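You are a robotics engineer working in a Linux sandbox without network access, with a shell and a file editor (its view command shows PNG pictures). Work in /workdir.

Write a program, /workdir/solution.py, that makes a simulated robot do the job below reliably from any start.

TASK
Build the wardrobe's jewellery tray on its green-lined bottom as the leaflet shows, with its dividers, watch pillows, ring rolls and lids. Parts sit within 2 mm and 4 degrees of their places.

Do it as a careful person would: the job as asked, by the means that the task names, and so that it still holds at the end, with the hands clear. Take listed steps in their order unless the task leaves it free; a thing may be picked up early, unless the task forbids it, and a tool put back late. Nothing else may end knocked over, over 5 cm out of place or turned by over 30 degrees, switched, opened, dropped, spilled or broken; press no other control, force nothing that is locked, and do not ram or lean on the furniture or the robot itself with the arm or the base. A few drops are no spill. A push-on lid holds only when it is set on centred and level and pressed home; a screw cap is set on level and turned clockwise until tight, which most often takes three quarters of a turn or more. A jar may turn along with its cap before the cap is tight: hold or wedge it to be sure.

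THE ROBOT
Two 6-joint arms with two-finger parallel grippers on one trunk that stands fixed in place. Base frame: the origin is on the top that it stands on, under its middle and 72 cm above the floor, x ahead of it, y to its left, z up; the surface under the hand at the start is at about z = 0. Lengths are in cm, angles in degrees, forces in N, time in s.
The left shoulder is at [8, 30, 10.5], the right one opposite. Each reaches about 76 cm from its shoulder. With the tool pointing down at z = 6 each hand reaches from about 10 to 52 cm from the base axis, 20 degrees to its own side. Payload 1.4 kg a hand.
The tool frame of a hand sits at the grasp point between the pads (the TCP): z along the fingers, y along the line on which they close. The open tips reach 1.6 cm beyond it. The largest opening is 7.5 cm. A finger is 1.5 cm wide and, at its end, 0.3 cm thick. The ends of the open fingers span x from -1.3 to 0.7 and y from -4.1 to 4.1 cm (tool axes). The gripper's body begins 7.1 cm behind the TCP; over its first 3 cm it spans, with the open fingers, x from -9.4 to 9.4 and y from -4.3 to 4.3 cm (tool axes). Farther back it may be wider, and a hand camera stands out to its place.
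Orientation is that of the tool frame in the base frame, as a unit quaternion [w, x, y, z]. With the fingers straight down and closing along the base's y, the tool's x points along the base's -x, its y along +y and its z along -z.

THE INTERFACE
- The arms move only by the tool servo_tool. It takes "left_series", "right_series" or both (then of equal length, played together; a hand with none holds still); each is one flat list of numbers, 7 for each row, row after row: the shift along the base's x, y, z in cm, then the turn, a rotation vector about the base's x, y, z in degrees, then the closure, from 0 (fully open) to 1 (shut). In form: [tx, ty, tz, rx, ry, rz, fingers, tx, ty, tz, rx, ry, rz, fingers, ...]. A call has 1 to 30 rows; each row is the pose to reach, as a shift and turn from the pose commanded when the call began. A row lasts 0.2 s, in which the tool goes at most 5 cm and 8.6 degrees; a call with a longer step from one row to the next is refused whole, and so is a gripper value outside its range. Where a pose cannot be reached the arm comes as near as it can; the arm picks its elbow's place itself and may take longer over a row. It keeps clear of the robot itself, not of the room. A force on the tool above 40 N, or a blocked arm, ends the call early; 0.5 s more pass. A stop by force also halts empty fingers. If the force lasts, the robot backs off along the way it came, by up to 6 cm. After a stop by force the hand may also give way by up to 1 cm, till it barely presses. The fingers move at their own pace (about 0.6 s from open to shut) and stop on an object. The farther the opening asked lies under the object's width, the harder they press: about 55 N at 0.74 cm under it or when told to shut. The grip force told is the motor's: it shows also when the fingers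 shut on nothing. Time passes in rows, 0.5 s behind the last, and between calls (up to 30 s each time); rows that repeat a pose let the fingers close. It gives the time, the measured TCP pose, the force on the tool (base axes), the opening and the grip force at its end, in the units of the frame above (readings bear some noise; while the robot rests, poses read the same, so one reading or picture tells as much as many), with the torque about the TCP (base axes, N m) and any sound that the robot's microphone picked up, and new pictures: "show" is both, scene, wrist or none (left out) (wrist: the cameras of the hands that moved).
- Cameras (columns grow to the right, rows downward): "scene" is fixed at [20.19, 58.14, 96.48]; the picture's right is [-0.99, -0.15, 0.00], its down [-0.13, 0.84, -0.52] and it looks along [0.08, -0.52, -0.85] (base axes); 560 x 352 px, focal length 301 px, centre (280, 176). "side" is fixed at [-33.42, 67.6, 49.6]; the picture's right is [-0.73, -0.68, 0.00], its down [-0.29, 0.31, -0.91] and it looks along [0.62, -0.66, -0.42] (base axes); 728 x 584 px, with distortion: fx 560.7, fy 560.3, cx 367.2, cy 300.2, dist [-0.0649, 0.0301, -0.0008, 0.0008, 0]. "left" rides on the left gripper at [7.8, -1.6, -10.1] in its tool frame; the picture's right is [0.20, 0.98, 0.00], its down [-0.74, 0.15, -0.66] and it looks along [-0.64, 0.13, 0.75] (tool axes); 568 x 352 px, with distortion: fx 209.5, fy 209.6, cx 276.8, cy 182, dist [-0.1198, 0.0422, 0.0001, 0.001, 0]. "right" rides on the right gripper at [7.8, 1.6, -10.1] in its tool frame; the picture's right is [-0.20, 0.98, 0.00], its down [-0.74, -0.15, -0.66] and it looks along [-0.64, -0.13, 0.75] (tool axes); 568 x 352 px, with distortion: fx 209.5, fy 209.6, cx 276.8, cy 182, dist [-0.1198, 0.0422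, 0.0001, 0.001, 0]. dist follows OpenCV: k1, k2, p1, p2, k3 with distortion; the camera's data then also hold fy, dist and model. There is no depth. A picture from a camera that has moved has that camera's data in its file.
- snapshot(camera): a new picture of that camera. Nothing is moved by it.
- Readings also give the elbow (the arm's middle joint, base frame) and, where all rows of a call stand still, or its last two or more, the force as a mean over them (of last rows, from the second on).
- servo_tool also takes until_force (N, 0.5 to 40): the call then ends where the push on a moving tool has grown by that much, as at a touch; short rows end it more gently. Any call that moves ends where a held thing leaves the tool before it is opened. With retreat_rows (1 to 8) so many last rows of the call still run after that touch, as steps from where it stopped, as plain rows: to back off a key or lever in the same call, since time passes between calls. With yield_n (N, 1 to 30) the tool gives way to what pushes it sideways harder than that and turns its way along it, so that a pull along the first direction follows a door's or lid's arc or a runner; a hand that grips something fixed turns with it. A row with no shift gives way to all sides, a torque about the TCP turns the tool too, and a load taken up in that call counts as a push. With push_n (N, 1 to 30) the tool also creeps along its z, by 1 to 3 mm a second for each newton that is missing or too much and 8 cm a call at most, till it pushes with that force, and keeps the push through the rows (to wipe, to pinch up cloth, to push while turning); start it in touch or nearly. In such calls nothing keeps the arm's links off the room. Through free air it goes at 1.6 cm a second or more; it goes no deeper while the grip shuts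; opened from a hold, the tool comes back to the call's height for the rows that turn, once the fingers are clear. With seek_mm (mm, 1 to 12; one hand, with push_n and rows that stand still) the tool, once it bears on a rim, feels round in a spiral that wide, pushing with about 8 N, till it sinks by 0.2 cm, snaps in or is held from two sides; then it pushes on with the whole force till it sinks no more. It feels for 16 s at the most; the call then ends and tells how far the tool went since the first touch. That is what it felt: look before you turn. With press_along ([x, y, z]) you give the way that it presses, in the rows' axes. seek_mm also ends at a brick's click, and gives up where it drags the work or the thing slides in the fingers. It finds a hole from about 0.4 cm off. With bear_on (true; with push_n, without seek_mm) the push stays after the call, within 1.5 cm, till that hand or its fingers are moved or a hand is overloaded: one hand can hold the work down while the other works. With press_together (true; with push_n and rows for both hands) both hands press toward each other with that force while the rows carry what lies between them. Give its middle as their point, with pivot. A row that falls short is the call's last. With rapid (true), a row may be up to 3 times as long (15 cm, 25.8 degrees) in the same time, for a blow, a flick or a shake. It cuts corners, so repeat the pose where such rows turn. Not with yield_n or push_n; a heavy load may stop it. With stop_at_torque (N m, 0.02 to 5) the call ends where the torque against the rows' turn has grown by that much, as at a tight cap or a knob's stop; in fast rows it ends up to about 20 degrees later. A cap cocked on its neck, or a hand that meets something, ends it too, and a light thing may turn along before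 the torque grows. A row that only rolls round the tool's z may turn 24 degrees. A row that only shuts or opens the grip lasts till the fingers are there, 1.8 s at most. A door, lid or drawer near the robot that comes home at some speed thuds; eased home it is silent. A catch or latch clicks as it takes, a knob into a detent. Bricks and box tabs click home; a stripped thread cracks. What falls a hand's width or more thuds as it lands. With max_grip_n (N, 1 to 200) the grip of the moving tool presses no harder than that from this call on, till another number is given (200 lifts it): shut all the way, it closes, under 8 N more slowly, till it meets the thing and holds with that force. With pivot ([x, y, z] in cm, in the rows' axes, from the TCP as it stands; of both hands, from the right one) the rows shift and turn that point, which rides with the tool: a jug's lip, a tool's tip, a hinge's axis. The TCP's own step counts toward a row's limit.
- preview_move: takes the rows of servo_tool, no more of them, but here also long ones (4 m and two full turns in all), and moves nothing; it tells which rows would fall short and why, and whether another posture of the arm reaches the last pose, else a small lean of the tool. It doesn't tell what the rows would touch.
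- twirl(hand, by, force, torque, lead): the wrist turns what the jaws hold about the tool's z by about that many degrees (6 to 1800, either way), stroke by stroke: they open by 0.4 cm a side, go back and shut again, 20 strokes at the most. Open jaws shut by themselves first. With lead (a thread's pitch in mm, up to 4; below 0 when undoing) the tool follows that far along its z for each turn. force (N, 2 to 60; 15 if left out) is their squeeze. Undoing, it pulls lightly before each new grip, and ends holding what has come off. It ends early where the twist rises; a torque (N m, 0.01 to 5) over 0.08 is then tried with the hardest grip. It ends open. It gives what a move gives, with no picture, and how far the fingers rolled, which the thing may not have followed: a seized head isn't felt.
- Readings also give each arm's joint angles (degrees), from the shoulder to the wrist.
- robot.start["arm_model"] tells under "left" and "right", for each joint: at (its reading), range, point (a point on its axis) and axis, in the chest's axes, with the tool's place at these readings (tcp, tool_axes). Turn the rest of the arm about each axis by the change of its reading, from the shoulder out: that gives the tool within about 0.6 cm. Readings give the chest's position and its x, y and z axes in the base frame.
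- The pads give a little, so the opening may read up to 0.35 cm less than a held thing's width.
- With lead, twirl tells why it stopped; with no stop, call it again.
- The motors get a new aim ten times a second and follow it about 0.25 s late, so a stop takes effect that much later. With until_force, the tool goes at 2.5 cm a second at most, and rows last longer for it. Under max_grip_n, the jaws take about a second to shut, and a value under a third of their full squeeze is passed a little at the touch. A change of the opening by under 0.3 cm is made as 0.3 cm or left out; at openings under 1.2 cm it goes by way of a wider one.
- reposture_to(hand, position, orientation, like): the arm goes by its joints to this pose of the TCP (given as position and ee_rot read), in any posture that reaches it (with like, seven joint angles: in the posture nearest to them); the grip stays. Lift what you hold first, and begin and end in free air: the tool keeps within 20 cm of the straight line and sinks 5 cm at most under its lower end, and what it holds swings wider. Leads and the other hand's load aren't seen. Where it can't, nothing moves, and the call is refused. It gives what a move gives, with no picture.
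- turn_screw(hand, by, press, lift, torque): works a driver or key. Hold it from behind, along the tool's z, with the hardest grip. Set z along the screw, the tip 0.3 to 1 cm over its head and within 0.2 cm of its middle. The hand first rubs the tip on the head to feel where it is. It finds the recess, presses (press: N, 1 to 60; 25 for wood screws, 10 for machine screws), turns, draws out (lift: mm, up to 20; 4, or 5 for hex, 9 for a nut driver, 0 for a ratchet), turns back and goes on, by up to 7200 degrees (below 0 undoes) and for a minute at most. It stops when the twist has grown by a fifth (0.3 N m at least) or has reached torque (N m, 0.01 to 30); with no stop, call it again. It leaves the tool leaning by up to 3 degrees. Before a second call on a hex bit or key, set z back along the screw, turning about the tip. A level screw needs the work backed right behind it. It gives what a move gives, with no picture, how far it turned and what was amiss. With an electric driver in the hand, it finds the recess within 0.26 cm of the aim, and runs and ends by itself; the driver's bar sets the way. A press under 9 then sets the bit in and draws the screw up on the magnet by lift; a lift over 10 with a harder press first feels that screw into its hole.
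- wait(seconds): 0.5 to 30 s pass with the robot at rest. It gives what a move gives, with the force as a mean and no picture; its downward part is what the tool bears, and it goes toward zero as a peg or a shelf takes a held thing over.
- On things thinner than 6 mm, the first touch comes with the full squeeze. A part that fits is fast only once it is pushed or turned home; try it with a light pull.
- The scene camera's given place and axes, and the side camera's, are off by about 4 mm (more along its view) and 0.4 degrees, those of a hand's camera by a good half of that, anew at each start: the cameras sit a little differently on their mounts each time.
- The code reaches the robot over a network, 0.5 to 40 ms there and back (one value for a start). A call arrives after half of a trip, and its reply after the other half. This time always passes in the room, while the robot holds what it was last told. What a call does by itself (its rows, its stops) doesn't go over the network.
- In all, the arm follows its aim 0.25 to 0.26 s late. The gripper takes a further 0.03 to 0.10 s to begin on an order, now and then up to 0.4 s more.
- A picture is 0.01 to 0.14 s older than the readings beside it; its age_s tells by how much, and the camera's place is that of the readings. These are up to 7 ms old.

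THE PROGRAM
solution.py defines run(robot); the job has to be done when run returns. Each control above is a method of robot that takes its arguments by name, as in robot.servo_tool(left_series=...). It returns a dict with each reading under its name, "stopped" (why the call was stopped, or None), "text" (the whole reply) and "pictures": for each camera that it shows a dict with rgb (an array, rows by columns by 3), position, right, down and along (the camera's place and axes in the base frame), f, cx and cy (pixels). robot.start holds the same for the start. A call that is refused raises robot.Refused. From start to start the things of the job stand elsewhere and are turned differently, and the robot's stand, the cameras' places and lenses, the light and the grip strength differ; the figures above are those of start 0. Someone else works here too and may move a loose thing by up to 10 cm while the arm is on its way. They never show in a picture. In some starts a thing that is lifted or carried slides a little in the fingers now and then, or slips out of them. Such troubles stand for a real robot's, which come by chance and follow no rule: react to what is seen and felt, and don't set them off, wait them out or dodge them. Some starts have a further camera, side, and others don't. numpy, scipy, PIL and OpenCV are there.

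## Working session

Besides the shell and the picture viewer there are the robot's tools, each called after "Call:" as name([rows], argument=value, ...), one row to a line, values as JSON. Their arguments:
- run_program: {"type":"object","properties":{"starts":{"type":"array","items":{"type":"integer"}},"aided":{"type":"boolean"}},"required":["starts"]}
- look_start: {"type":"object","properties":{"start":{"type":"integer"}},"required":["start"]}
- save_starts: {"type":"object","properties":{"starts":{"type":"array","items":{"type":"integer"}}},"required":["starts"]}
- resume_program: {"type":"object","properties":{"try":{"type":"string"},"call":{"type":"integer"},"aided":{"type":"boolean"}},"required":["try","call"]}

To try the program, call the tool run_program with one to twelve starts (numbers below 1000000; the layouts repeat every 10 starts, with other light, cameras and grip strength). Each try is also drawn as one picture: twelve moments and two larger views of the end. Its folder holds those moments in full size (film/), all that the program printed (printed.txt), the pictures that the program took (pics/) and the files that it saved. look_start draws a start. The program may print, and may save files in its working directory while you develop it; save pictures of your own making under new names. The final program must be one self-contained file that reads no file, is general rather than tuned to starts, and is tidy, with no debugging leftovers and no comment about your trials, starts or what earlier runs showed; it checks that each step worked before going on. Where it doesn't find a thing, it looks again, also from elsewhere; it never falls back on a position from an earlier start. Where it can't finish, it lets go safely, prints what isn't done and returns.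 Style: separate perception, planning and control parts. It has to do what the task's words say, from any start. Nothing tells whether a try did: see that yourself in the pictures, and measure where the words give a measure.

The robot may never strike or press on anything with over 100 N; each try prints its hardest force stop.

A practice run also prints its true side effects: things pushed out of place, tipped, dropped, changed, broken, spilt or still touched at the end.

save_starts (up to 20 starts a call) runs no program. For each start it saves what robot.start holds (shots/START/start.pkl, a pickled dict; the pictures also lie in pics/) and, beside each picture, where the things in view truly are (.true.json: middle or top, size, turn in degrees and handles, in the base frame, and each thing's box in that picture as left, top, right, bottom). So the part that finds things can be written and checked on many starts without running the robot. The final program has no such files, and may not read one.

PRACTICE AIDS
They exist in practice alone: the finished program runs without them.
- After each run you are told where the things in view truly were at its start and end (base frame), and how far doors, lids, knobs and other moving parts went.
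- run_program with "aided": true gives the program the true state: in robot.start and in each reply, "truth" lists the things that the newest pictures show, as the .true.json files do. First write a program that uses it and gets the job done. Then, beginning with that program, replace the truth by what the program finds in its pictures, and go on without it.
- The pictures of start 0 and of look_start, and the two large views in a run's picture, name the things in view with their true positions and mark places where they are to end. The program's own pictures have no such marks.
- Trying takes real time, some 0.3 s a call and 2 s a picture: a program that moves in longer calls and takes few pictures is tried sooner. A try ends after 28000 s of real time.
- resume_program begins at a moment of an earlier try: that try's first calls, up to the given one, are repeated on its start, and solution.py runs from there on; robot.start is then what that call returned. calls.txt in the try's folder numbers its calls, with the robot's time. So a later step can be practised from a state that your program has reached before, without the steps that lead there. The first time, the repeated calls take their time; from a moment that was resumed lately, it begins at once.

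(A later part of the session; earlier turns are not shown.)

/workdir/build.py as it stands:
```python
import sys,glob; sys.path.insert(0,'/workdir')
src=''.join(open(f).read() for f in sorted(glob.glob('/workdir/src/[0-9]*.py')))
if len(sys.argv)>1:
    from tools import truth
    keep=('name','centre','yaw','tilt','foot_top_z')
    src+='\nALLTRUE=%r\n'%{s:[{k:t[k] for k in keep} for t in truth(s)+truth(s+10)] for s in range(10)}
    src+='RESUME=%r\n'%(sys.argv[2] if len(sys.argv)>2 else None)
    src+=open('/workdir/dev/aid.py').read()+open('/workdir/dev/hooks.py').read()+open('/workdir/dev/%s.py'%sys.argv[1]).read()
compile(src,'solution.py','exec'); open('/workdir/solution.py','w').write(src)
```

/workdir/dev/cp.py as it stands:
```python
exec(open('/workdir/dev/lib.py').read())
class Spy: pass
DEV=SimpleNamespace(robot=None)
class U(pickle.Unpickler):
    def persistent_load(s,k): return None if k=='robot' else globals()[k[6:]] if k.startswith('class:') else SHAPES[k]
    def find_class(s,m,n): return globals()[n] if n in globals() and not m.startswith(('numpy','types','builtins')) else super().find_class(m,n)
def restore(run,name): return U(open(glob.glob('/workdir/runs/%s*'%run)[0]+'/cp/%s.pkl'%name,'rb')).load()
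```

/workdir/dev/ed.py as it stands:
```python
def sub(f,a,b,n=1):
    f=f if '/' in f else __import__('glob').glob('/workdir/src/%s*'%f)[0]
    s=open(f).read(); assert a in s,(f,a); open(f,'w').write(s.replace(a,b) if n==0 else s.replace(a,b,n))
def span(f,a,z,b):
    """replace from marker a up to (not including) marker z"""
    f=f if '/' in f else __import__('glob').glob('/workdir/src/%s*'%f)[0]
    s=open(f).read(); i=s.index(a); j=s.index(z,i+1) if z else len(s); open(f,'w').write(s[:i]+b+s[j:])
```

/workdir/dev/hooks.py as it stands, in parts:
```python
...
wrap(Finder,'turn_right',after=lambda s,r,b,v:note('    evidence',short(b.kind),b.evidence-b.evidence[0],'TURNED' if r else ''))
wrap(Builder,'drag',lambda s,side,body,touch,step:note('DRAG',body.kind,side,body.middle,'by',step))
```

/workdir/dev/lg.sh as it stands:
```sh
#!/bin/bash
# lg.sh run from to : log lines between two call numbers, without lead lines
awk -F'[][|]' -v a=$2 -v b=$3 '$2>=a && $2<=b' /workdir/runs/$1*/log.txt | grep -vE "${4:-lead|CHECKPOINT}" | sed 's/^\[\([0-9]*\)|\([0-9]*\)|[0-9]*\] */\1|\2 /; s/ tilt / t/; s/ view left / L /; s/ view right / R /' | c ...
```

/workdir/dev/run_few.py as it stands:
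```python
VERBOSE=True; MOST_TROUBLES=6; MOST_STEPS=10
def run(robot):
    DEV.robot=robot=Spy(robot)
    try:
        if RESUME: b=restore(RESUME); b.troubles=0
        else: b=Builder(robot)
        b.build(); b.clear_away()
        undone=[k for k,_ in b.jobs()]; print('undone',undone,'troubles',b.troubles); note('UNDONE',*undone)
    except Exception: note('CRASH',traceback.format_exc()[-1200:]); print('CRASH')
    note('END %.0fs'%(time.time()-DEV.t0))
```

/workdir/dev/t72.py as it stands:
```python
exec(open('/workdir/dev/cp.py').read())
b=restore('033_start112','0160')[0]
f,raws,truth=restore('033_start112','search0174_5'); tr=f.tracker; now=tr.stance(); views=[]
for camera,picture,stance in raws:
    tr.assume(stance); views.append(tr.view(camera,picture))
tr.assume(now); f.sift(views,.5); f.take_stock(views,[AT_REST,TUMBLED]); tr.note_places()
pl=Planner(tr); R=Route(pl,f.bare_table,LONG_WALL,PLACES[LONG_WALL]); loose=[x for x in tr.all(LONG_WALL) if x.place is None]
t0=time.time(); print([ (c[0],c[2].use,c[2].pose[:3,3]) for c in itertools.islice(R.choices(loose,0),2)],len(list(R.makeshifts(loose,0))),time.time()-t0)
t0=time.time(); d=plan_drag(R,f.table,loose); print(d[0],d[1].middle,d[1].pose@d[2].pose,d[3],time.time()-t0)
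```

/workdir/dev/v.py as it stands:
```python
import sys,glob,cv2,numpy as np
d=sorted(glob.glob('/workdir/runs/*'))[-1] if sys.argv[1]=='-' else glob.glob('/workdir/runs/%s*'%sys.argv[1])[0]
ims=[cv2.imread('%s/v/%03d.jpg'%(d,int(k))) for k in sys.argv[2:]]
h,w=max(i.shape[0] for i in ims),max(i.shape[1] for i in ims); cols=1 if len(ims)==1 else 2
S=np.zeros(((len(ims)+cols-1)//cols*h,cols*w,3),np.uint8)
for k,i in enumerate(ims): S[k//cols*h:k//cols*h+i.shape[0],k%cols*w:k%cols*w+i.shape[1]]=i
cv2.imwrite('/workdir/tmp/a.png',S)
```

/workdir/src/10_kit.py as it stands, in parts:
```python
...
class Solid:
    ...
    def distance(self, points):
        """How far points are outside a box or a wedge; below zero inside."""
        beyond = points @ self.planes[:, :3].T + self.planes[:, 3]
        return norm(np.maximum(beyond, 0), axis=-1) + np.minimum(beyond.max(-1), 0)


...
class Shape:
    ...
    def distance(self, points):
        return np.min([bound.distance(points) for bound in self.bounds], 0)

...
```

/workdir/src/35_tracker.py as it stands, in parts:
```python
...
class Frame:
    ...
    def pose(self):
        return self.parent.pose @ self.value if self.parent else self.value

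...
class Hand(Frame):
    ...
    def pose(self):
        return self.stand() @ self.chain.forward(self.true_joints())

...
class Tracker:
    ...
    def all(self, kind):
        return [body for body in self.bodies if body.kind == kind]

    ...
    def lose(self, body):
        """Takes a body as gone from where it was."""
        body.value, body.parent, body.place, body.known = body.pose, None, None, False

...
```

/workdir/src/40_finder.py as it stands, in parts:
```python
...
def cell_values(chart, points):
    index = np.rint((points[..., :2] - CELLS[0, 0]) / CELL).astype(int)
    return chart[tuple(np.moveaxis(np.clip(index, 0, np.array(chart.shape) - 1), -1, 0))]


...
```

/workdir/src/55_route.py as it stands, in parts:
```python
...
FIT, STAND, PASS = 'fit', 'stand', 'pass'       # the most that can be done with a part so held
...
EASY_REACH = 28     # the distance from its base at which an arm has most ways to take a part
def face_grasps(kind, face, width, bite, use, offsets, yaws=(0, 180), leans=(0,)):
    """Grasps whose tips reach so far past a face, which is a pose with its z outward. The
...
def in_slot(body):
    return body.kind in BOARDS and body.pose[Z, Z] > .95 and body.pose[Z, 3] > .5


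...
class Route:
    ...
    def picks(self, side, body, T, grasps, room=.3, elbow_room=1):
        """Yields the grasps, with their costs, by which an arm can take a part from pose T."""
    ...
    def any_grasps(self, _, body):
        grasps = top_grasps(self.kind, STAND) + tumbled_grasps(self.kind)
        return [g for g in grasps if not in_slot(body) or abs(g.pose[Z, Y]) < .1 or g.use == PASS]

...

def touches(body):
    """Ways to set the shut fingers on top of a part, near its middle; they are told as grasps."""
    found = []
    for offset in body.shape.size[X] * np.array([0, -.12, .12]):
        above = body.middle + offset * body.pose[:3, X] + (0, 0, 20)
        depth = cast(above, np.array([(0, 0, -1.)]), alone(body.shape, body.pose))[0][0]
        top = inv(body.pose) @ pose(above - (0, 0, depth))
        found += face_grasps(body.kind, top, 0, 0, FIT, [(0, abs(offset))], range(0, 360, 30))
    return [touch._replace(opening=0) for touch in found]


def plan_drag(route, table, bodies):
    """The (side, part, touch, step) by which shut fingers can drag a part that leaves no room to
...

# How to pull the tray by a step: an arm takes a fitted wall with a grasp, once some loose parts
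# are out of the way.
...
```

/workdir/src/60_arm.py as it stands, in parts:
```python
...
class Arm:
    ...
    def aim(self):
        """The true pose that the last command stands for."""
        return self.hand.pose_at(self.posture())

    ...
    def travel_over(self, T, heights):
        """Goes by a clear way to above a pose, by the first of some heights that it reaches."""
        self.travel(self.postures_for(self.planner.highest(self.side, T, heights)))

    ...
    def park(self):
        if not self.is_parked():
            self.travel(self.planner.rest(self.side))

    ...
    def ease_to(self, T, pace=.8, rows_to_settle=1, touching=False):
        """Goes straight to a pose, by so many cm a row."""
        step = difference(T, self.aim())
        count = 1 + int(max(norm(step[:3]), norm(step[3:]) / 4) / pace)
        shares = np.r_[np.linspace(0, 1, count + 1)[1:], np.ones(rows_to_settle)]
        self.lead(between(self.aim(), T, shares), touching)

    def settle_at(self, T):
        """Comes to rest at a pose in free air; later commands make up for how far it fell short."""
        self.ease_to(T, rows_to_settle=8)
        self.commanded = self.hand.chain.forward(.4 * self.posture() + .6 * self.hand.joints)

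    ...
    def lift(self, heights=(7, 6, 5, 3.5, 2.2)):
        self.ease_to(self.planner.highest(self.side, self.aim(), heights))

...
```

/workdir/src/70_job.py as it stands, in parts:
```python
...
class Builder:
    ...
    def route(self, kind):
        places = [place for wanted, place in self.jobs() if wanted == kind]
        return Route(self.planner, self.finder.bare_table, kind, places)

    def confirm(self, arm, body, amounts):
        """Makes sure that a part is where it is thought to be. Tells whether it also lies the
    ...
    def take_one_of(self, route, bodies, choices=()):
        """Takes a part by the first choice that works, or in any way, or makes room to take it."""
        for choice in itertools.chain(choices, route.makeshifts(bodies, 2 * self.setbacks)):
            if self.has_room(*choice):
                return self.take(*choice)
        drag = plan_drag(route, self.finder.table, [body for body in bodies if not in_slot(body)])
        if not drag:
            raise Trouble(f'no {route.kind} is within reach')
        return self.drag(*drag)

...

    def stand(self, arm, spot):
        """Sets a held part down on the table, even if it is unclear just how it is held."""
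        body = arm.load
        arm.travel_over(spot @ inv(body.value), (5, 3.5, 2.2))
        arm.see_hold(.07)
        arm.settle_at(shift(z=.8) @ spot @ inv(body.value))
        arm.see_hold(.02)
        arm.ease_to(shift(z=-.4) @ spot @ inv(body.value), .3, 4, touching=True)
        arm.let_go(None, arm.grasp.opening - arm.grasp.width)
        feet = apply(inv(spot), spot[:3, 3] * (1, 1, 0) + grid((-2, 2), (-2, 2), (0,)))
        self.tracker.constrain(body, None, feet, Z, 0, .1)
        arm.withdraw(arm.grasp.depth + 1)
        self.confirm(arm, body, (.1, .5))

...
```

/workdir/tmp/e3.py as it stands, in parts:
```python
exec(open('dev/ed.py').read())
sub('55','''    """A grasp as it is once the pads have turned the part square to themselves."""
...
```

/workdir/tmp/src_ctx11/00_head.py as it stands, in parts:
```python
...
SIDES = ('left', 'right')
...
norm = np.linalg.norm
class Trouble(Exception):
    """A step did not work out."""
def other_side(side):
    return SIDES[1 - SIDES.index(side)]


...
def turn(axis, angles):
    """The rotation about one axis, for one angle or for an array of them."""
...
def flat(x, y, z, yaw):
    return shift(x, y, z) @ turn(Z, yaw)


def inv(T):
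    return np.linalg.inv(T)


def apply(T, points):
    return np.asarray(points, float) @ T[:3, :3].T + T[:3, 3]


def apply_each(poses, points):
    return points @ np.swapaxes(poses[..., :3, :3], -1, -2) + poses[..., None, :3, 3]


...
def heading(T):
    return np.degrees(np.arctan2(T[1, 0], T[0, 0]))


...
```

View /workdir/tmp/a.png

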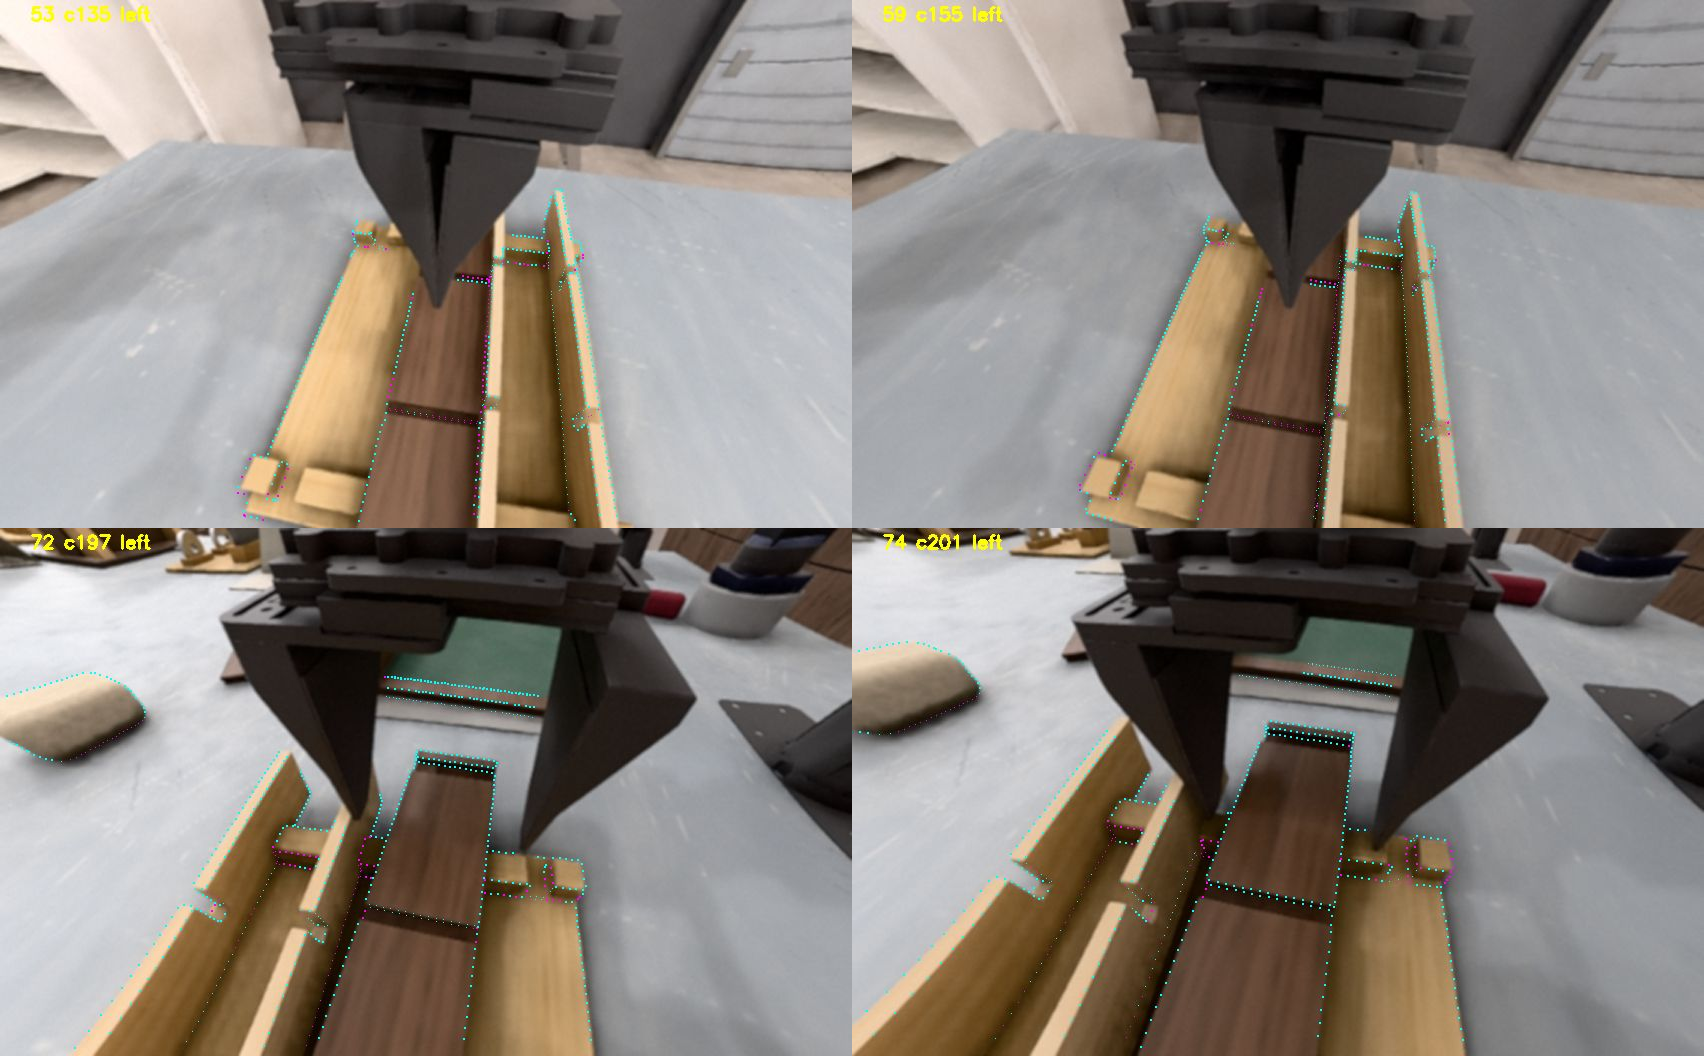

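```bash
cd /workdir && cat > tmp/e.py <<'E'
exec(open('dev/ed.py').read())
span('55','def touches(body):','# How to pull the tray by a step:','''RUN_UP = 1.2     # how far behind a part the fingers are set to shove it


def shoves(body, way):
    """The ways to set the shut fingers behind a part, told as grasps."""
    skin, across = apply(body.pose, body.shape.skin), np.degrees(np.arctan2(way[Y], way[X])) + 90
    x, y, _ = body.middle - (((body.middle - skin) @ way).max() + RUN_UP) * way
    tips = inv(body.pose) @ flat(x, y, max(0, skin[:, Z].min()) + .25, across)
    return [grasp._replace(opening=0)
            for grasp in face_grasps(body.kind, tips, 0, 0, STAND, [(0, 0)], leans=(0, -15, 15))]


def plan_shove(route, table, bodies):
    """The (side, part, grasp, step) by which shut fingers can shove a part that leaves no room to
    take it, if possible to where there is room; or None."""
    planner, options = route.planner, []
    for body, length, angle in itertools.product(bodies, (3, 5.5, 8), range(0, 360, 90)):
        way = turn(Z, heading(body.pose) + angle)[:3, X]
        passed = np.array([pose(x * way) @ body.pose for x in np.linspace(0, length, 5)])
        swept = apply_each(passed, body.shape.skin)
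        room = planner.distance(swept, (body,)).min(1)
        if room.min() > min(0, room[0]) - .3 and cell_values(table, swept).all():
            free = any(next(route.picks(side, body, passed[-1], route.any_grasps(side, body), .8), None)
                       for side in SIDES)
            away = min(norm(passed[-1, :2, 3] - hand.chain.base[:2])
                       for hand in planner.tracker.hands.values())
            cost = length + abs(away - EASY_REACH) / 3 + 20 * (not free) + planner.rng.random()
            options.append((cost, body, way, length + RUN_UP))
    for _, body, way, length in sorted(options, key=lambda option: option[0]):
        for side in SIDES:
            for grasp in route.picks(side, body, body.pose, shoves(body, way)):
                if all(next(route.picks(side, body, pose(x * way) @ body.pose, [grasp], -.1), None)
                       for x in np.linspace(1, length, 7)):
                    return side, body, grasp, length * way
    return None


''')
span('70','        drag = plan_drag(','    def stand(self, arm, spot):','''        shove = plan_shove(route, self.finder.table, [body for body in bodies if not in_slot(body)])
        if not shove:
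            raise Trouble(f'no {route.kind} is within reach')
        return self.shove(*shove)

    def shove(self, side, body, grasp, step):
        """Pushes a part along with the shut fingers; it then has to be found anew."""
        arm = self.arms[side]
        self.arms[other_side(side)].park()
        arm.opening, self.focus = 0, body
        arm.travel_over(body.pose @ grasp.pose, (7, 6, 5, 3.5))
        self.confirm(arm, body, (.4, 1.2))
        arm.settle_at(body.pose @ grasp.pose)
        arm.ease_to(pose(step) @ arm.aim(), .4, 3, touching=True)
        arm.ease_to(pose(-step / norm(step)) @ arm.hand.pose)
        arm.lift()
        body.value = pose(step) @ body.value
        self.tracker.lose(body)
        self.upset = True

''')
E
python tmp/e.py; sed -i "s/wrap(Builder,'drag'/wrap(Builder,'shove'/; s/note('DRAG'/note('SHOVE'/" dev/hooks.py; sed -i 's/plan_drag/plan_shove/' dev/t72.py; python dev/t72.py; sed -i 's/MOST_STEPS=10/MOST_STEPS=3/' dev/run_few.py; python build.py run_few /workdir/runs/034_start112/cp/0131.pkl; ls runs/034_start112/cp; head -3 runs/034_start112/calls.txt; wc -l runs/034_start112/calls.txt
```

```text
[] 0 1.723388671875
left [34.18 49.4   2.87] [[-1.   -0.03  0.   33.69]
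 [-0.03  1.    0.   64.1 ]
 [-0.    0.   -1.    3.83]
 [ 0.    0.    0.    1.  ]] [ 0.22 -6.7   0.  ] 1.8686437606811523
0086.pkl
0099.pkl
0112.pkl
0131.pkl
0139.pkl
0153.pkl
0159.pkl
0172.pkl
0178.pkl
0192.pkl
0204.pkl
0210.pkl
0229.pkl
0240.pkl
search0099_5.pkl
search0153_5.pkl
search0172_5.pkl
search0192_5.pkl
1 4.6 s servo_tool
2 6.8 s servo_tool
3 10.1 s servo_tool
266 runs/034_start112/calls.txt
```

Call:
resume_program(try="034_start112", call=131, aided=true)

```text
start 112: the program ran to its end; ended at 486 s after 65 calls; force stops 0; side effects: none; picture: runs/035_start112/film.png
truly, at the start (base frame, cm): lined tray bottom middle [31.7, 13.2, 1.2], turned -93.0 degrees; long tray wall middle [15.1, 46.5, 2.3], turned -77.0 degrees; short tray wall middle [26.5, -7.1, 3.2], turned 180.0 degrees; long divider middle [36.6, 50.1, 2.7], turned -89.0 degrees; short divider middle [26.5, -16.1, 2.7], turned 0.0 degrees; watch pillow middle [62.9, 34.3, 1.9], turned 74.0 degrees; ring roll middle [12.5, 10.3, 1.6], turned -11.0 degrees; cell lid middle [55.6, 21.5, 1.3], turned -67.0 degrees; long tray wall middle [32.1, 50.0, 3.2], turned 91.0 degrees; short tray wall middle [26.5, -11.6, 3.2], turned 0.0 degrees; long divider middle [41.1, 50.2, 2.7], turned -89.0 degrees; short divider middle [26.5, -20.6, 2.7], turned 0.0 degrees; watch pillow middle [47.8, 32.7, 1.9], turned -19.0 degrees; ring roll middle [20.8, -29.8, 1.6], turned -95.0 degrees; cell lid middle [57.0, 9.9, 1.3], turned 91.0 degrees; long board holder middle [34.4, 50.0, 1.1], turned -89.0 degrees
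truly, at the end (base frame, cm): lined tray bottom middle [31.7, 13.2, 1.2], turned -93.0 degrees; long tray wall middle [40.6, 12.7, 3.5], turned 86.0 degrees; short tray wall middle [26.5, -7.1, 3.2], turned 180.0 degrees; long divider middle [36.6, 50.1, 2.7], turned -88.0 degrees; short divider middle [26.5, -16.1, 2.7], turned 0.0 degrees; watch pillow middle [62.9, 34.3, 1.9], turned 74.0 degrees; ring roll middle [9.8, -1.2, 1.6], turned -12.0 degrees; cell lid middle [55.6, 21.5, 1.3], turned -67.0 degrees; long tray wall middle [32.0, -39.5, 2.3], turned 4.0 degrees; short tray wall middle [26.5, -11.6, 3.2], turned 0.0 degrees; long divider middle [41.1, 50.2, 2.7], turned -89.0 degrees; short divider middle [26.5, -20.6, 2.7], turned 0.0 degrees; watch pillow middle [42.3, -15.0, 1.9], turned 0.0 degrees; ring roll middle [20.8, -29.8, 1.6], turned -95.0 degrees; cell lid middle [57.0, 9.9, 1.3], turned 91.0 degrees; long board holder middle [34.3, 50.0, 1.1], turned -88.0 degrees
undone ['long wall', 'short wall', 'short wall', 'long divider', 'long divider', 'short divider', 'short divider', 'ring roll', 'ring roll', 'watch pillow', 'watch pillow', 'lid', 'lid'] troubles 0
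```

```bash
cd /workdir && dev/lg.sh 035_start112 0 175 'CHECKPOINT|sift' 170 | head -40
```

```text
131|52 SHOVE long wall left 34.44 49.52 2.77 by 0.17 -6.70 0.00
134|53 L lwa  274/0.71,83/0.76 moved 0.05 0.2 T(-0.5 0.0 -0.1 t90) |
134|53 evidence lwa 0.00 -27.32 -28.81 -1.50 
135|53 lead 17  dq 0.37 -0.58 0.76 -0.60 -0.09 -0.03 q -48 39 71 64 85 -52 F 1 -1 0 w 0.00
136|53 lead 20 T dq -0.32 -0.04 0.30 -0.10 0.06 -0.17 q -42 28 89 57 86 -45 F -2 -1 -1 w 0.00
136|53 press 1.89
137|53 lead 3  dq 0.31 -1.06 1.10 -0.50 0.13 0.32 q -43 28 87 57 86 -46 F -2 -4 0 w 0.00
138|53 lead 10  dq 0.12 -0.15 0.69 -0.34 0.10 0.10 q -43 28 73 73 86 -46 F -1 -2 -2 w 0.00
138|53 RECOVER
141|53 lead 7  dq 0.11 -0.37 0.50 -0.28 -0.07 0.01 q -44 28 63 82 85 -47 F -5 -6 -4 w 1.00
152|58 evidence lwa 0.00 -17.45 -21.52 -3.87 
152|58 FOUND lwa(35,44,2.7)~ swa(27,-12,3.2) swa(27,-7,3.2) ldi(42,50,2.7) ldi(37,50,2.7) sdi(27,-16,2.7) sdi(27,-21,2.7) rro(21,-30,1.6) rro(10,-1,1.6) wpi(43,-15,1.9) w
152|58 TAKE long wall left 34.67 44.16 2.66 pass t4 at -8.00 1.07 2.25
155|59 L lwa  106/0.88,23/0.72 moved 0.04 0.3 T(-0.5 -0.1 -0.1 t90) |
155|59 evidence lwa 0.00 -22.89 -26.96 -3.87 
156|59 lead 15  dq -0.04 -0.29 -0.33 0.35 -0.21 0.16 q -5 3 114 61 87 -98 F 1 0 1 w 6.86
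157|60 L lwa  133/0.93,49/0.91 moved 0.02 0.4 T(-0.5 -0.1 -0.0 t90) |
157|60 evidence lwa 0.00 -28.65 -32.72 -3.87 
158|60 lead 11  dq 0.03 -0.09 0.13 0.13 -0.03 0.04 q -5 5 117 57 88 -97 F 2 1 0 w 6.86
159|61 L lwa  142/0.91,61/0.86 moved 0.01 0.4 T(-0.5 -0.1 -0.0 t90) |
159|61 evidence lwa 0.00 -34.23 -38.30 -3.87 
160|61 gripped 4.46
161|61 lead 10  dq -0.05 0.56 0.60 -0.21 -0.57 -0.15 q -5 3 105 72 87 -98 F -1 -2 -3 w 4.46
162|62 L lwa H 122/0.92,76/0.91 moved 0.05 0.3 T(-0.5 -0.1 -0.0 t91) |
162|62 PASS 23.82 5.10 14.86 stand
164|62 lead 9  dq 0.03 0.15 0.26 0.69 -0.48 0.32 q 80 -27 126 44 92 -90 F 0 1 -1 w 4.46
165|63 L lwa H 118/0.73,76/0.66 moved 0.02 0.1 T(-0.5 -0.0 0.0 t55) |
167|64 R lwa H 69/0.93,4/0.90 moved 0.04 0.0 T(-0.5 0.0 0.0 t55) |
167|64 evidence lwa 0.00 -37.87 -43.00 -4.93 
168|64 lead 9  dq 0.21 1.27 -0.59 0.32 0.36 0.56 q -30 8 97 60 143 -26 F 1 0 0 w 3.60
169|65 R lwa H 61/0.93,5/0.94 moved 0.01 0.1 T(-0.5 0.0 0.0 t55) |
169|65 evidence lwa 0.00 -41.47 -47.81 -6.14 
170|65 lead 9  dq 0.15 0.19 -0.31 0.25 0.43 -0.01 q -30 7 97 60 143 -27 F 0 0 0 w 3.60
171|66 R lwa H 89/0.94,5/0.93 moved 0.01 0.0 T(-0.5 0.0 0.0 t55) |
171|66 evidence lwa 0.00 -45.00 -52.33 -7.12 
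172|66 lead 15  dq 0.08 -0.07 -0.03 -0.05 0.73 0.36 q -36 8 104 45 141 -36 F 0 0 1 w 3.60
173|67 R lwa H 91/0.92,2/0.72 moved 0.01 0.0 T(-0.5 0.0 0.0 t55) |
173|67 evidence lwa 0.00 -45.79 -53.45 -7.46 
174|67 lead 9  dq -0.01 0.33 -0.21 0.23 0.16 0.00 q -36 8 104 45 141 -36 F 0 0 0 w 3.60
175|68 R lwa H 96/0.90,3/0.71 moved 0.01 0.0 T(-0.5 0.1 0.0 t55) |
```

```bash
cd /workdir && cat dev/att.py | head -30; python dev/att.py 03; grep -nE "start_near_end|start_far_end|TAKE long wall|TROUBLE" runs/033_start110/log.txt | head -32 | cut -c1-120
```

```text
import glob,re,collections,numpy as np,sys
st=collections.defaultdict(lambda:[0,0]); off=[]
for f in sorted(sum([glob.glob('runs/%s*/log.txt'%a) for a in sys.argv[1:]],[])):
    kind='?'
    for l in open(f):
        m=re.search(r'TAKE (lid|\w+ \w+)',l)
        if m: kind=m.group(1)
        m=re.search(r'(start_near_end|start_far_end|push_home|lower) (\d) .*(ok|AGAIN)',l)
        if m: st[(kind,m.group(1),int(m.group(2)))][m.group(3)=='AGAIN']+=1
        m=re.search(r'RELEASE long wall (.*)',l)
        if m:
            v=list(map(float,m.group(1).split())); off.append((abs(v[1])+8.5*abs(np.radians(v[5]))+0*v[3],f.split('/')[1]))
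rows=collections.defaultdict(list)
for k in sorted(st): rows[k[:2]].append('%d:%d/%d'%(k[2],st[k][0],sum(st[k])))
for k,v in rows.items(): print(*k,*v)
print(len(off),[(round(float(a),2),b) for a,b in sorted(off)[-8:]])
? lower 0:1/1
lid lower 0:47/49 1:1/2 2:0/1 3:0/1 4:0/1
long divider push_home 0:42/51 1:7/9 2:1/2
long divider start_far_end 0:45/51 1:4/6 2:2/2
long divider start_near_end 0:51/51
long wall push_home 0:50/54 1:4/4
long wall start_far_end 0:47/54 1:5/7 2:2/2
long wall start_near_end 0:43/62 1:8/19 2:1/11 3:1/10 4:1/9
ring roll lower 0:47/50 1:3/3
short divider push_home 0:47/50 1:2/3 2:1/1
short divider start_far_end 0:50/50
short divider start_near_end 0:50/50
short wall push_home 0:47/50 1:3/3
short wall start_far_end 0:50/50
short wall start_near_end 0:50/50
watch pillow lower 0:51/51
54 [(0.08, '032_start103'), (0.09, '033_start124'), (0.09, '032_start108'), (0.1, '032_start101'), (0.1, '031_start96'), (0.11, '031_start104'), (0.11, '031_start98'), (0.87, '032_start100')]
50:[81|35|211] TROUBLE the left arm was stopped: stopped in row 18 (left hand): the held thing left the tool; the comman
69:[96|40|239] TAKE long wall left 21.92 34.05 3.13 fit tilt 0 at 6.40 0.00 4.00
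86:[113|48|283]   start_near_end 0 0.79 0.04 ok
89:[116|49|296]   start_far_end 0 0.55 0.21 AGAIN
92:[119|50|309]   start_far_end 1 1.02 1.10 ok
102:[126|52|322] TAKE long wall left 26.38 34.61 3.15 fit tilt 0 at -6.40 0.00 4.00
119:[143|60|361]   start_near_end 0 0.03 -0.77 AGAIN
126:[150|63|381]   start_near_end 1 -0.03 -0.71 AGAIN
133:[157|66|401]   start_near_end 2 -0.01 -0.72 AGAIN
140:[164|69|421]   start_near_end 3 -0.00 -0.66 AGAIN
147:[171|72|441]   start_near_end 4 -0.00 -0.69 AGAIN
148:[171|72|441] TROUBLE the long wall does not go in
162:[192|81|491]   start_near_end 0 -0.01 -0.82 AGAIN
169:[199|84|511]   start_near_end 1 -0.01 -0.77 AGAIN
176:[206|87|531]   start_near_end 2 -0.02 -0.79 AGAIN
183:[213|90|551]   start_near_end 3 0.69 -0.10 ok
186:[216|91|564]   start_far_end 0 0.90 0.78 ok
214:[243|101|622]   start_near_end 0 1.21 -0.26 ok
217:[246|102|635]   start_far_end 0 1.83 1.72 ok
263:[293|119|728]   start_near_end 0 1.56 0.15 ok
266:[296|120|741]   start_far_end 0 1.88 1.81 ok
293:[321|130|798]   start_near_end 0 0.96 -0.41 ok
296:[324|131|811]   start_far_end 0 1.44 1.35 ok
326:[350|142|870]   start_near_end 0 1.20 -0.25 ok
329:[353|143|884]   start_far_end 0 1.59 1.40 ok
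357:[380|153|943]   start_near_end 0 1.09 -0.40 ok
360:[383|154|957]   start_far_end 0 1.69 1.56 ok
387:[408|164|1013]   start_near_end 0 1.24 -0.21 ok
390:[411|165|1026]   start_far_end 0 1.63 1.55 ok
521:[533|213|1349] TROUBLE a ring roll does not lie in its place
645:[660|265|1662] TROUBLE the lid does not go in
659:[684|274|1725] TROUBLE the lid has shifted in the fingers
```

```bash
cd /workdir && dev/lg.sh 033_start110 136 216 'CHECKPOINT|sift|FOUND' 130 | grep -E " T dq|near_end|lwa H" | head -50; python dev/v.py 033_start110 59 60 89 90
```

```text
137|57 L lwa H 50/0.75,14/0.46 moved 0.04 0.2 T(0.2 0.2 -0.3 t0) | sho0.6
139|58 L lwa H 47/0.75,12/0.42 47/0.79,12/0.55 moved 0.01 0.1 T(0.1 0.3 -0.3 t1) |
141|59 L lwa H 47/0.82,12/0.64 moved 0.02 0.1 T(0.2 0.3 -0.3 t1) |
142|59 lead 29 T dq -0.02 -0.64 -1.08 1.10 0.03 0.05 q 67 41 62 73 93 89 F 2 -2 2 w 1.14
143|60 L lwa H 44/0.80,12/0.62 moved 0.02 0.1 T(0.2 0.2 -0.2 t1) | sho0.6
143|60 start_near_end 0 0.03 -0.77 AGAIN
145|61 L lwa H 46/0.79,12/0.54 moved 0.01 0.1 T(0.2 0.3 -0.2 t1) |
147|62 L lwa H 45/0.80,11/0.61 moved 0.01 0.1 T(0.2 0.3 -0.2 t1) |
149|62 lead 56 T dq -0.03 -0.94 -0.53 0.45 -0.32 -0.30 q 67 41 62 72 93 88 F -1 4 -2 w 1.14
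150|63 L lwa H 62/0.83,12/0.57 moved 0.01 0.1 T(0.2 0.3 -0.3 t1) | sho0.6
150|63 start_near_end 1 -0.03 -0.71 AGAIN
152|64 L lwa H 47/0.79,12/0.50 moved 0.02 0.1 T(0.2 0.2 -0.3 t1) |
154|65 L lwa H 46/0.80,12/0.57 moved 0.01 0.1 T(0.2 0.2 -0.2 t1) |
156|65 lead 56 T dq 0.06 -1.07 -0.31 0.33 -0.25 -0.12 q 67 41 63 72 93 89 F -1 2 1 w 1.14
157|66 L lwa H 61/0.87,11/0.68 moved 0.01 0.1 T(0.1 0.2 -0.3 t2) |
157|66 start_near_end 2 -0.01 -0.72 AGAIN
159|67 L lwa H 47/0.80,12/0.61 moved 0.01 0.1 T(0.2 0.3 -0.3 t2) | sho0.6
161|68 L lwa H 46/0.80,11/0.54 moved 0.01 0.1 T(0.2 0.2 -0.2 t2) | sho0.6
163|68 lead 56 T dq 0.07 -0.83 -0.73 0.73 -0.31 -0.22 q 67 41 62 72 94 89 F 2 -2 5 w 1.14
164|69 L lwa H 46/0.74,15/0.49 moved 0.02 0.1 T(0.2 0.2 -0.2 t1) |
164|69 start_near_end 3 -0.00 -0.66 AGAIN
166|70 L lwa H 48/0.82,12/0.67 moved 0.02 0.1 T(0.2 0.2 -0.2 t2) |
168|71 L lwa H 48/0.80,13/0.58 moved 0.02 0.1 T(0.3 0.3 -0.2 t2) | sho0.6
170|71 lead 56 T dq -0.06 -0.64 -0.97 0.52 -0.33 -0.33 q 67 41 62 72 94 89 F -1 4 2 w 1.14
171|72 L lwa H 63/0.89,12/0.79 moved 0.01 0.1 T(0.2 0.2 -0.2 t2) |
171|72 start_near_end 4 -0.00 -0.69 AGAIN
186|78 L lwa H 50/0.83,15/0.69 moved 0.02 0.2 T(0.2 0.3 -0.1 t2) | sho0.6
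188|79 L lwa H 44/0.84,13/0.78 moved 0.00 0.0 T(0.3 0.3 -0.1 t2) | sho0.6
190|80 L lwa H 46/0.85,12/0.72 moved 0.00 0.0 T(0.3 0.3 -0.1 t2) |
191|80 lead 29 T dq -0.06 -0.79 -0.87 0.83 0.04 -0.04 q 67 41 62 73 95 89 F 2 -4 3 w 1.14
192|81 L lwa H 61/0.88,12/0.77 moved 0.01 0.0 T(0.3 0.3 -0.1 t3) | sho0.6
192|81 start_near_end 0 -0.01 -0.82 AGAIN
194|82 L lwa H 48/0.83,15/0.70 moved 0.00 0.0 T(0.2 0.3 -0.1 t3) |
196|83 L lwa H 46/0.85,14/0.80 moved 0.01 0.0 T(0.3 0.3 -0.1 t2) |
198|83 lead 56 T dq 0.03 -0.86 -0.65 0.47 -0.17 0.12 q 67 41 62 72 95 89 F -1 2 2 w 1.14
199|84 L lwa H 59/0.88,12/0.73 moved 0.00 0.0 T(0.3 0.2 -0.1 t2) |
199|84 start_near_end 1 -0.01 -0.77 AGAIN
201|85 L lwa H 48/0.85,15/0.76 moved 0.01 0.0 T(0.2 0.2 -0.1 t3) |
203|86 L lwa H 47/0.82,15/0.67 moved 0.00 0.0 T(0.3 0.3 -0.1 t2) | sho0.6
205|86 lead 56 T dq -0.05 -0.79 -0.82 0.19 -0.17 0.01 q 67 41 62 72 95 89 F 0 1 2 w 1.14
206|87 L lwa H 61/0.86,14/0.67 moved 0.00 0.0 T(0.2 0.2 -0.1 t3) |
206|87 start_near_end 2 -0.02 -0.79 AGAIN
208|88 L lwa H 48/0.84,15/0.74 moved 0.00 0.0 T(0.3 0.2 -0.1 t2) | sho0.6
210|89 L lwa H 47/0.88,13/0.84 moved 0.01 0.0 T(0.3 0.3 -0.2 t2) |
212|89 lead 56 T dq 0.03 -0.26 -0.29 0.38 0.01 0.08 q 68 41 62 72 95 89 F 0 -1 0 w 1.14
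213|90 L lwa H 44/0.86,10/0.79 moved 0.00 0.0 T(0.3 0.2 -0.1 t2) |
213|90 start_near_end 3 0.69 -0.10 ok
215|90 lead 56 T dq 0.07 -0.17 -0.71 0.73 0.28 0.19 q 66 42 63 72 93 88 F 2 -4 2 w 1.14
216|91 L lwa H 42/0.84,11/0.73 moved 0.00 0.0 T(0.3 0.2 -0.1 t0) |
```

View /workdir/tmp/a.png

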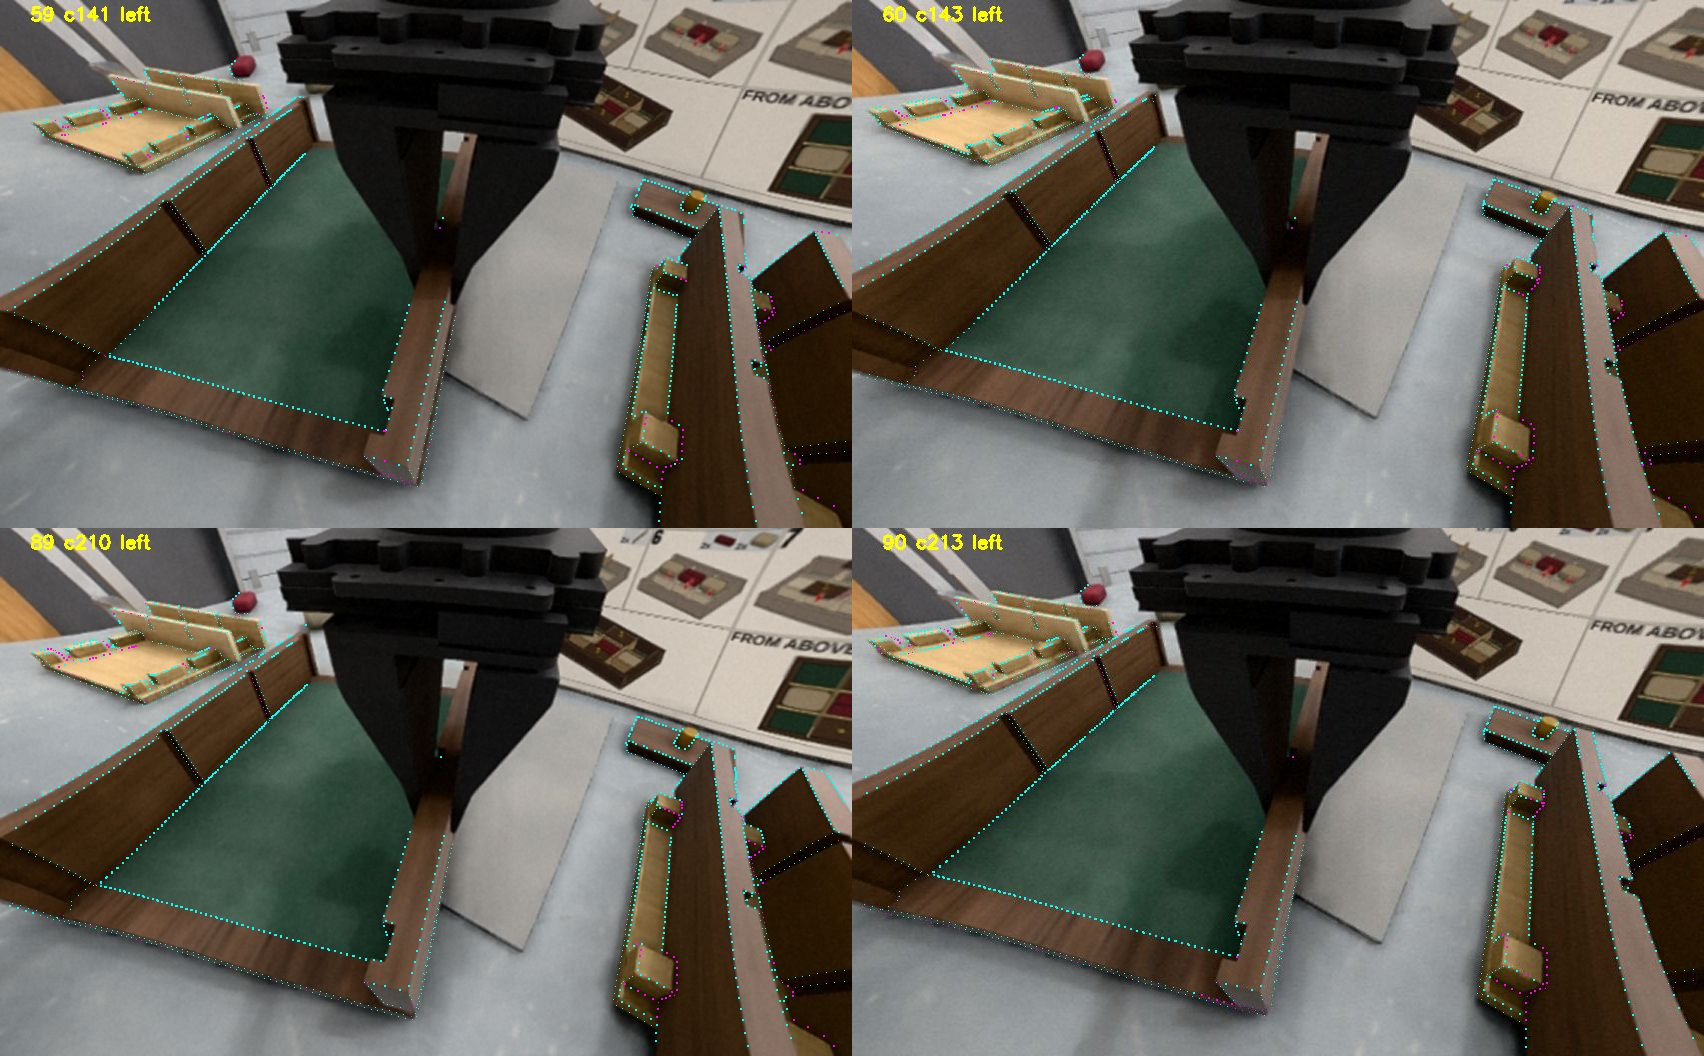

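```bash
cd /workdir; ls; wc -l src/*.py; cat build.py; ls runs | tail -20
```

```text
body.py
build.py
dev
exlib.py
exlib2.py
kin.py
log.txt
pics
runs
shots
solution.py
src
start0
tmp
tools.py
   115 src/00_head.py
   221 src/10_kit.py
   126 src/20_arm_model.py
   232 src/30_pictures.py
   436 src/35_tracker.py
   376 src/40_finder.py
   170 src/50_planner.py
   316 src/55_route.py
   197 src/60_arm.py
   227 src/65_fitting.py
   365 src/70_job.py
  2781 total
import sys,glob; sys.path.insert(0,'/workdir')
src=''.join(open(f).read() for f in sorted(glob.glob('/workdir/src/[0-9]*.py')))
if len(sys.argv)>1:
    from tools import truth
    keep=('name','centre','yaw','tilt','foot_top_z')
    src+='\nALLTRUE=%r\n'%{s:[{k:t[k] for k in keep} for t in truth(s)+truth(s+10)] for s in range(10)}
    src+='RESUME=%r\n'%(sys.argv[2] if len(sys.argv)>2 else None)
    src+=open('/workdir/dev/aid.py').read()+open('/workdir/dev/hooks.py').read()+open('/workdir/dev/%s.py'%sys.argv[1]).read()
compile(src,'solution.py','exec'); open('/workdir/solution.py','w').write(src)
031_start97
031_start98
031_start99
032_start100
032_start101
032_start102
032_start103
032_start105
032_start106
032_start107
032_start108
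033_start110
033_start112
033_start114
033_start116
033_start117
033_start119
033_start124
034_start112
035_start112
```

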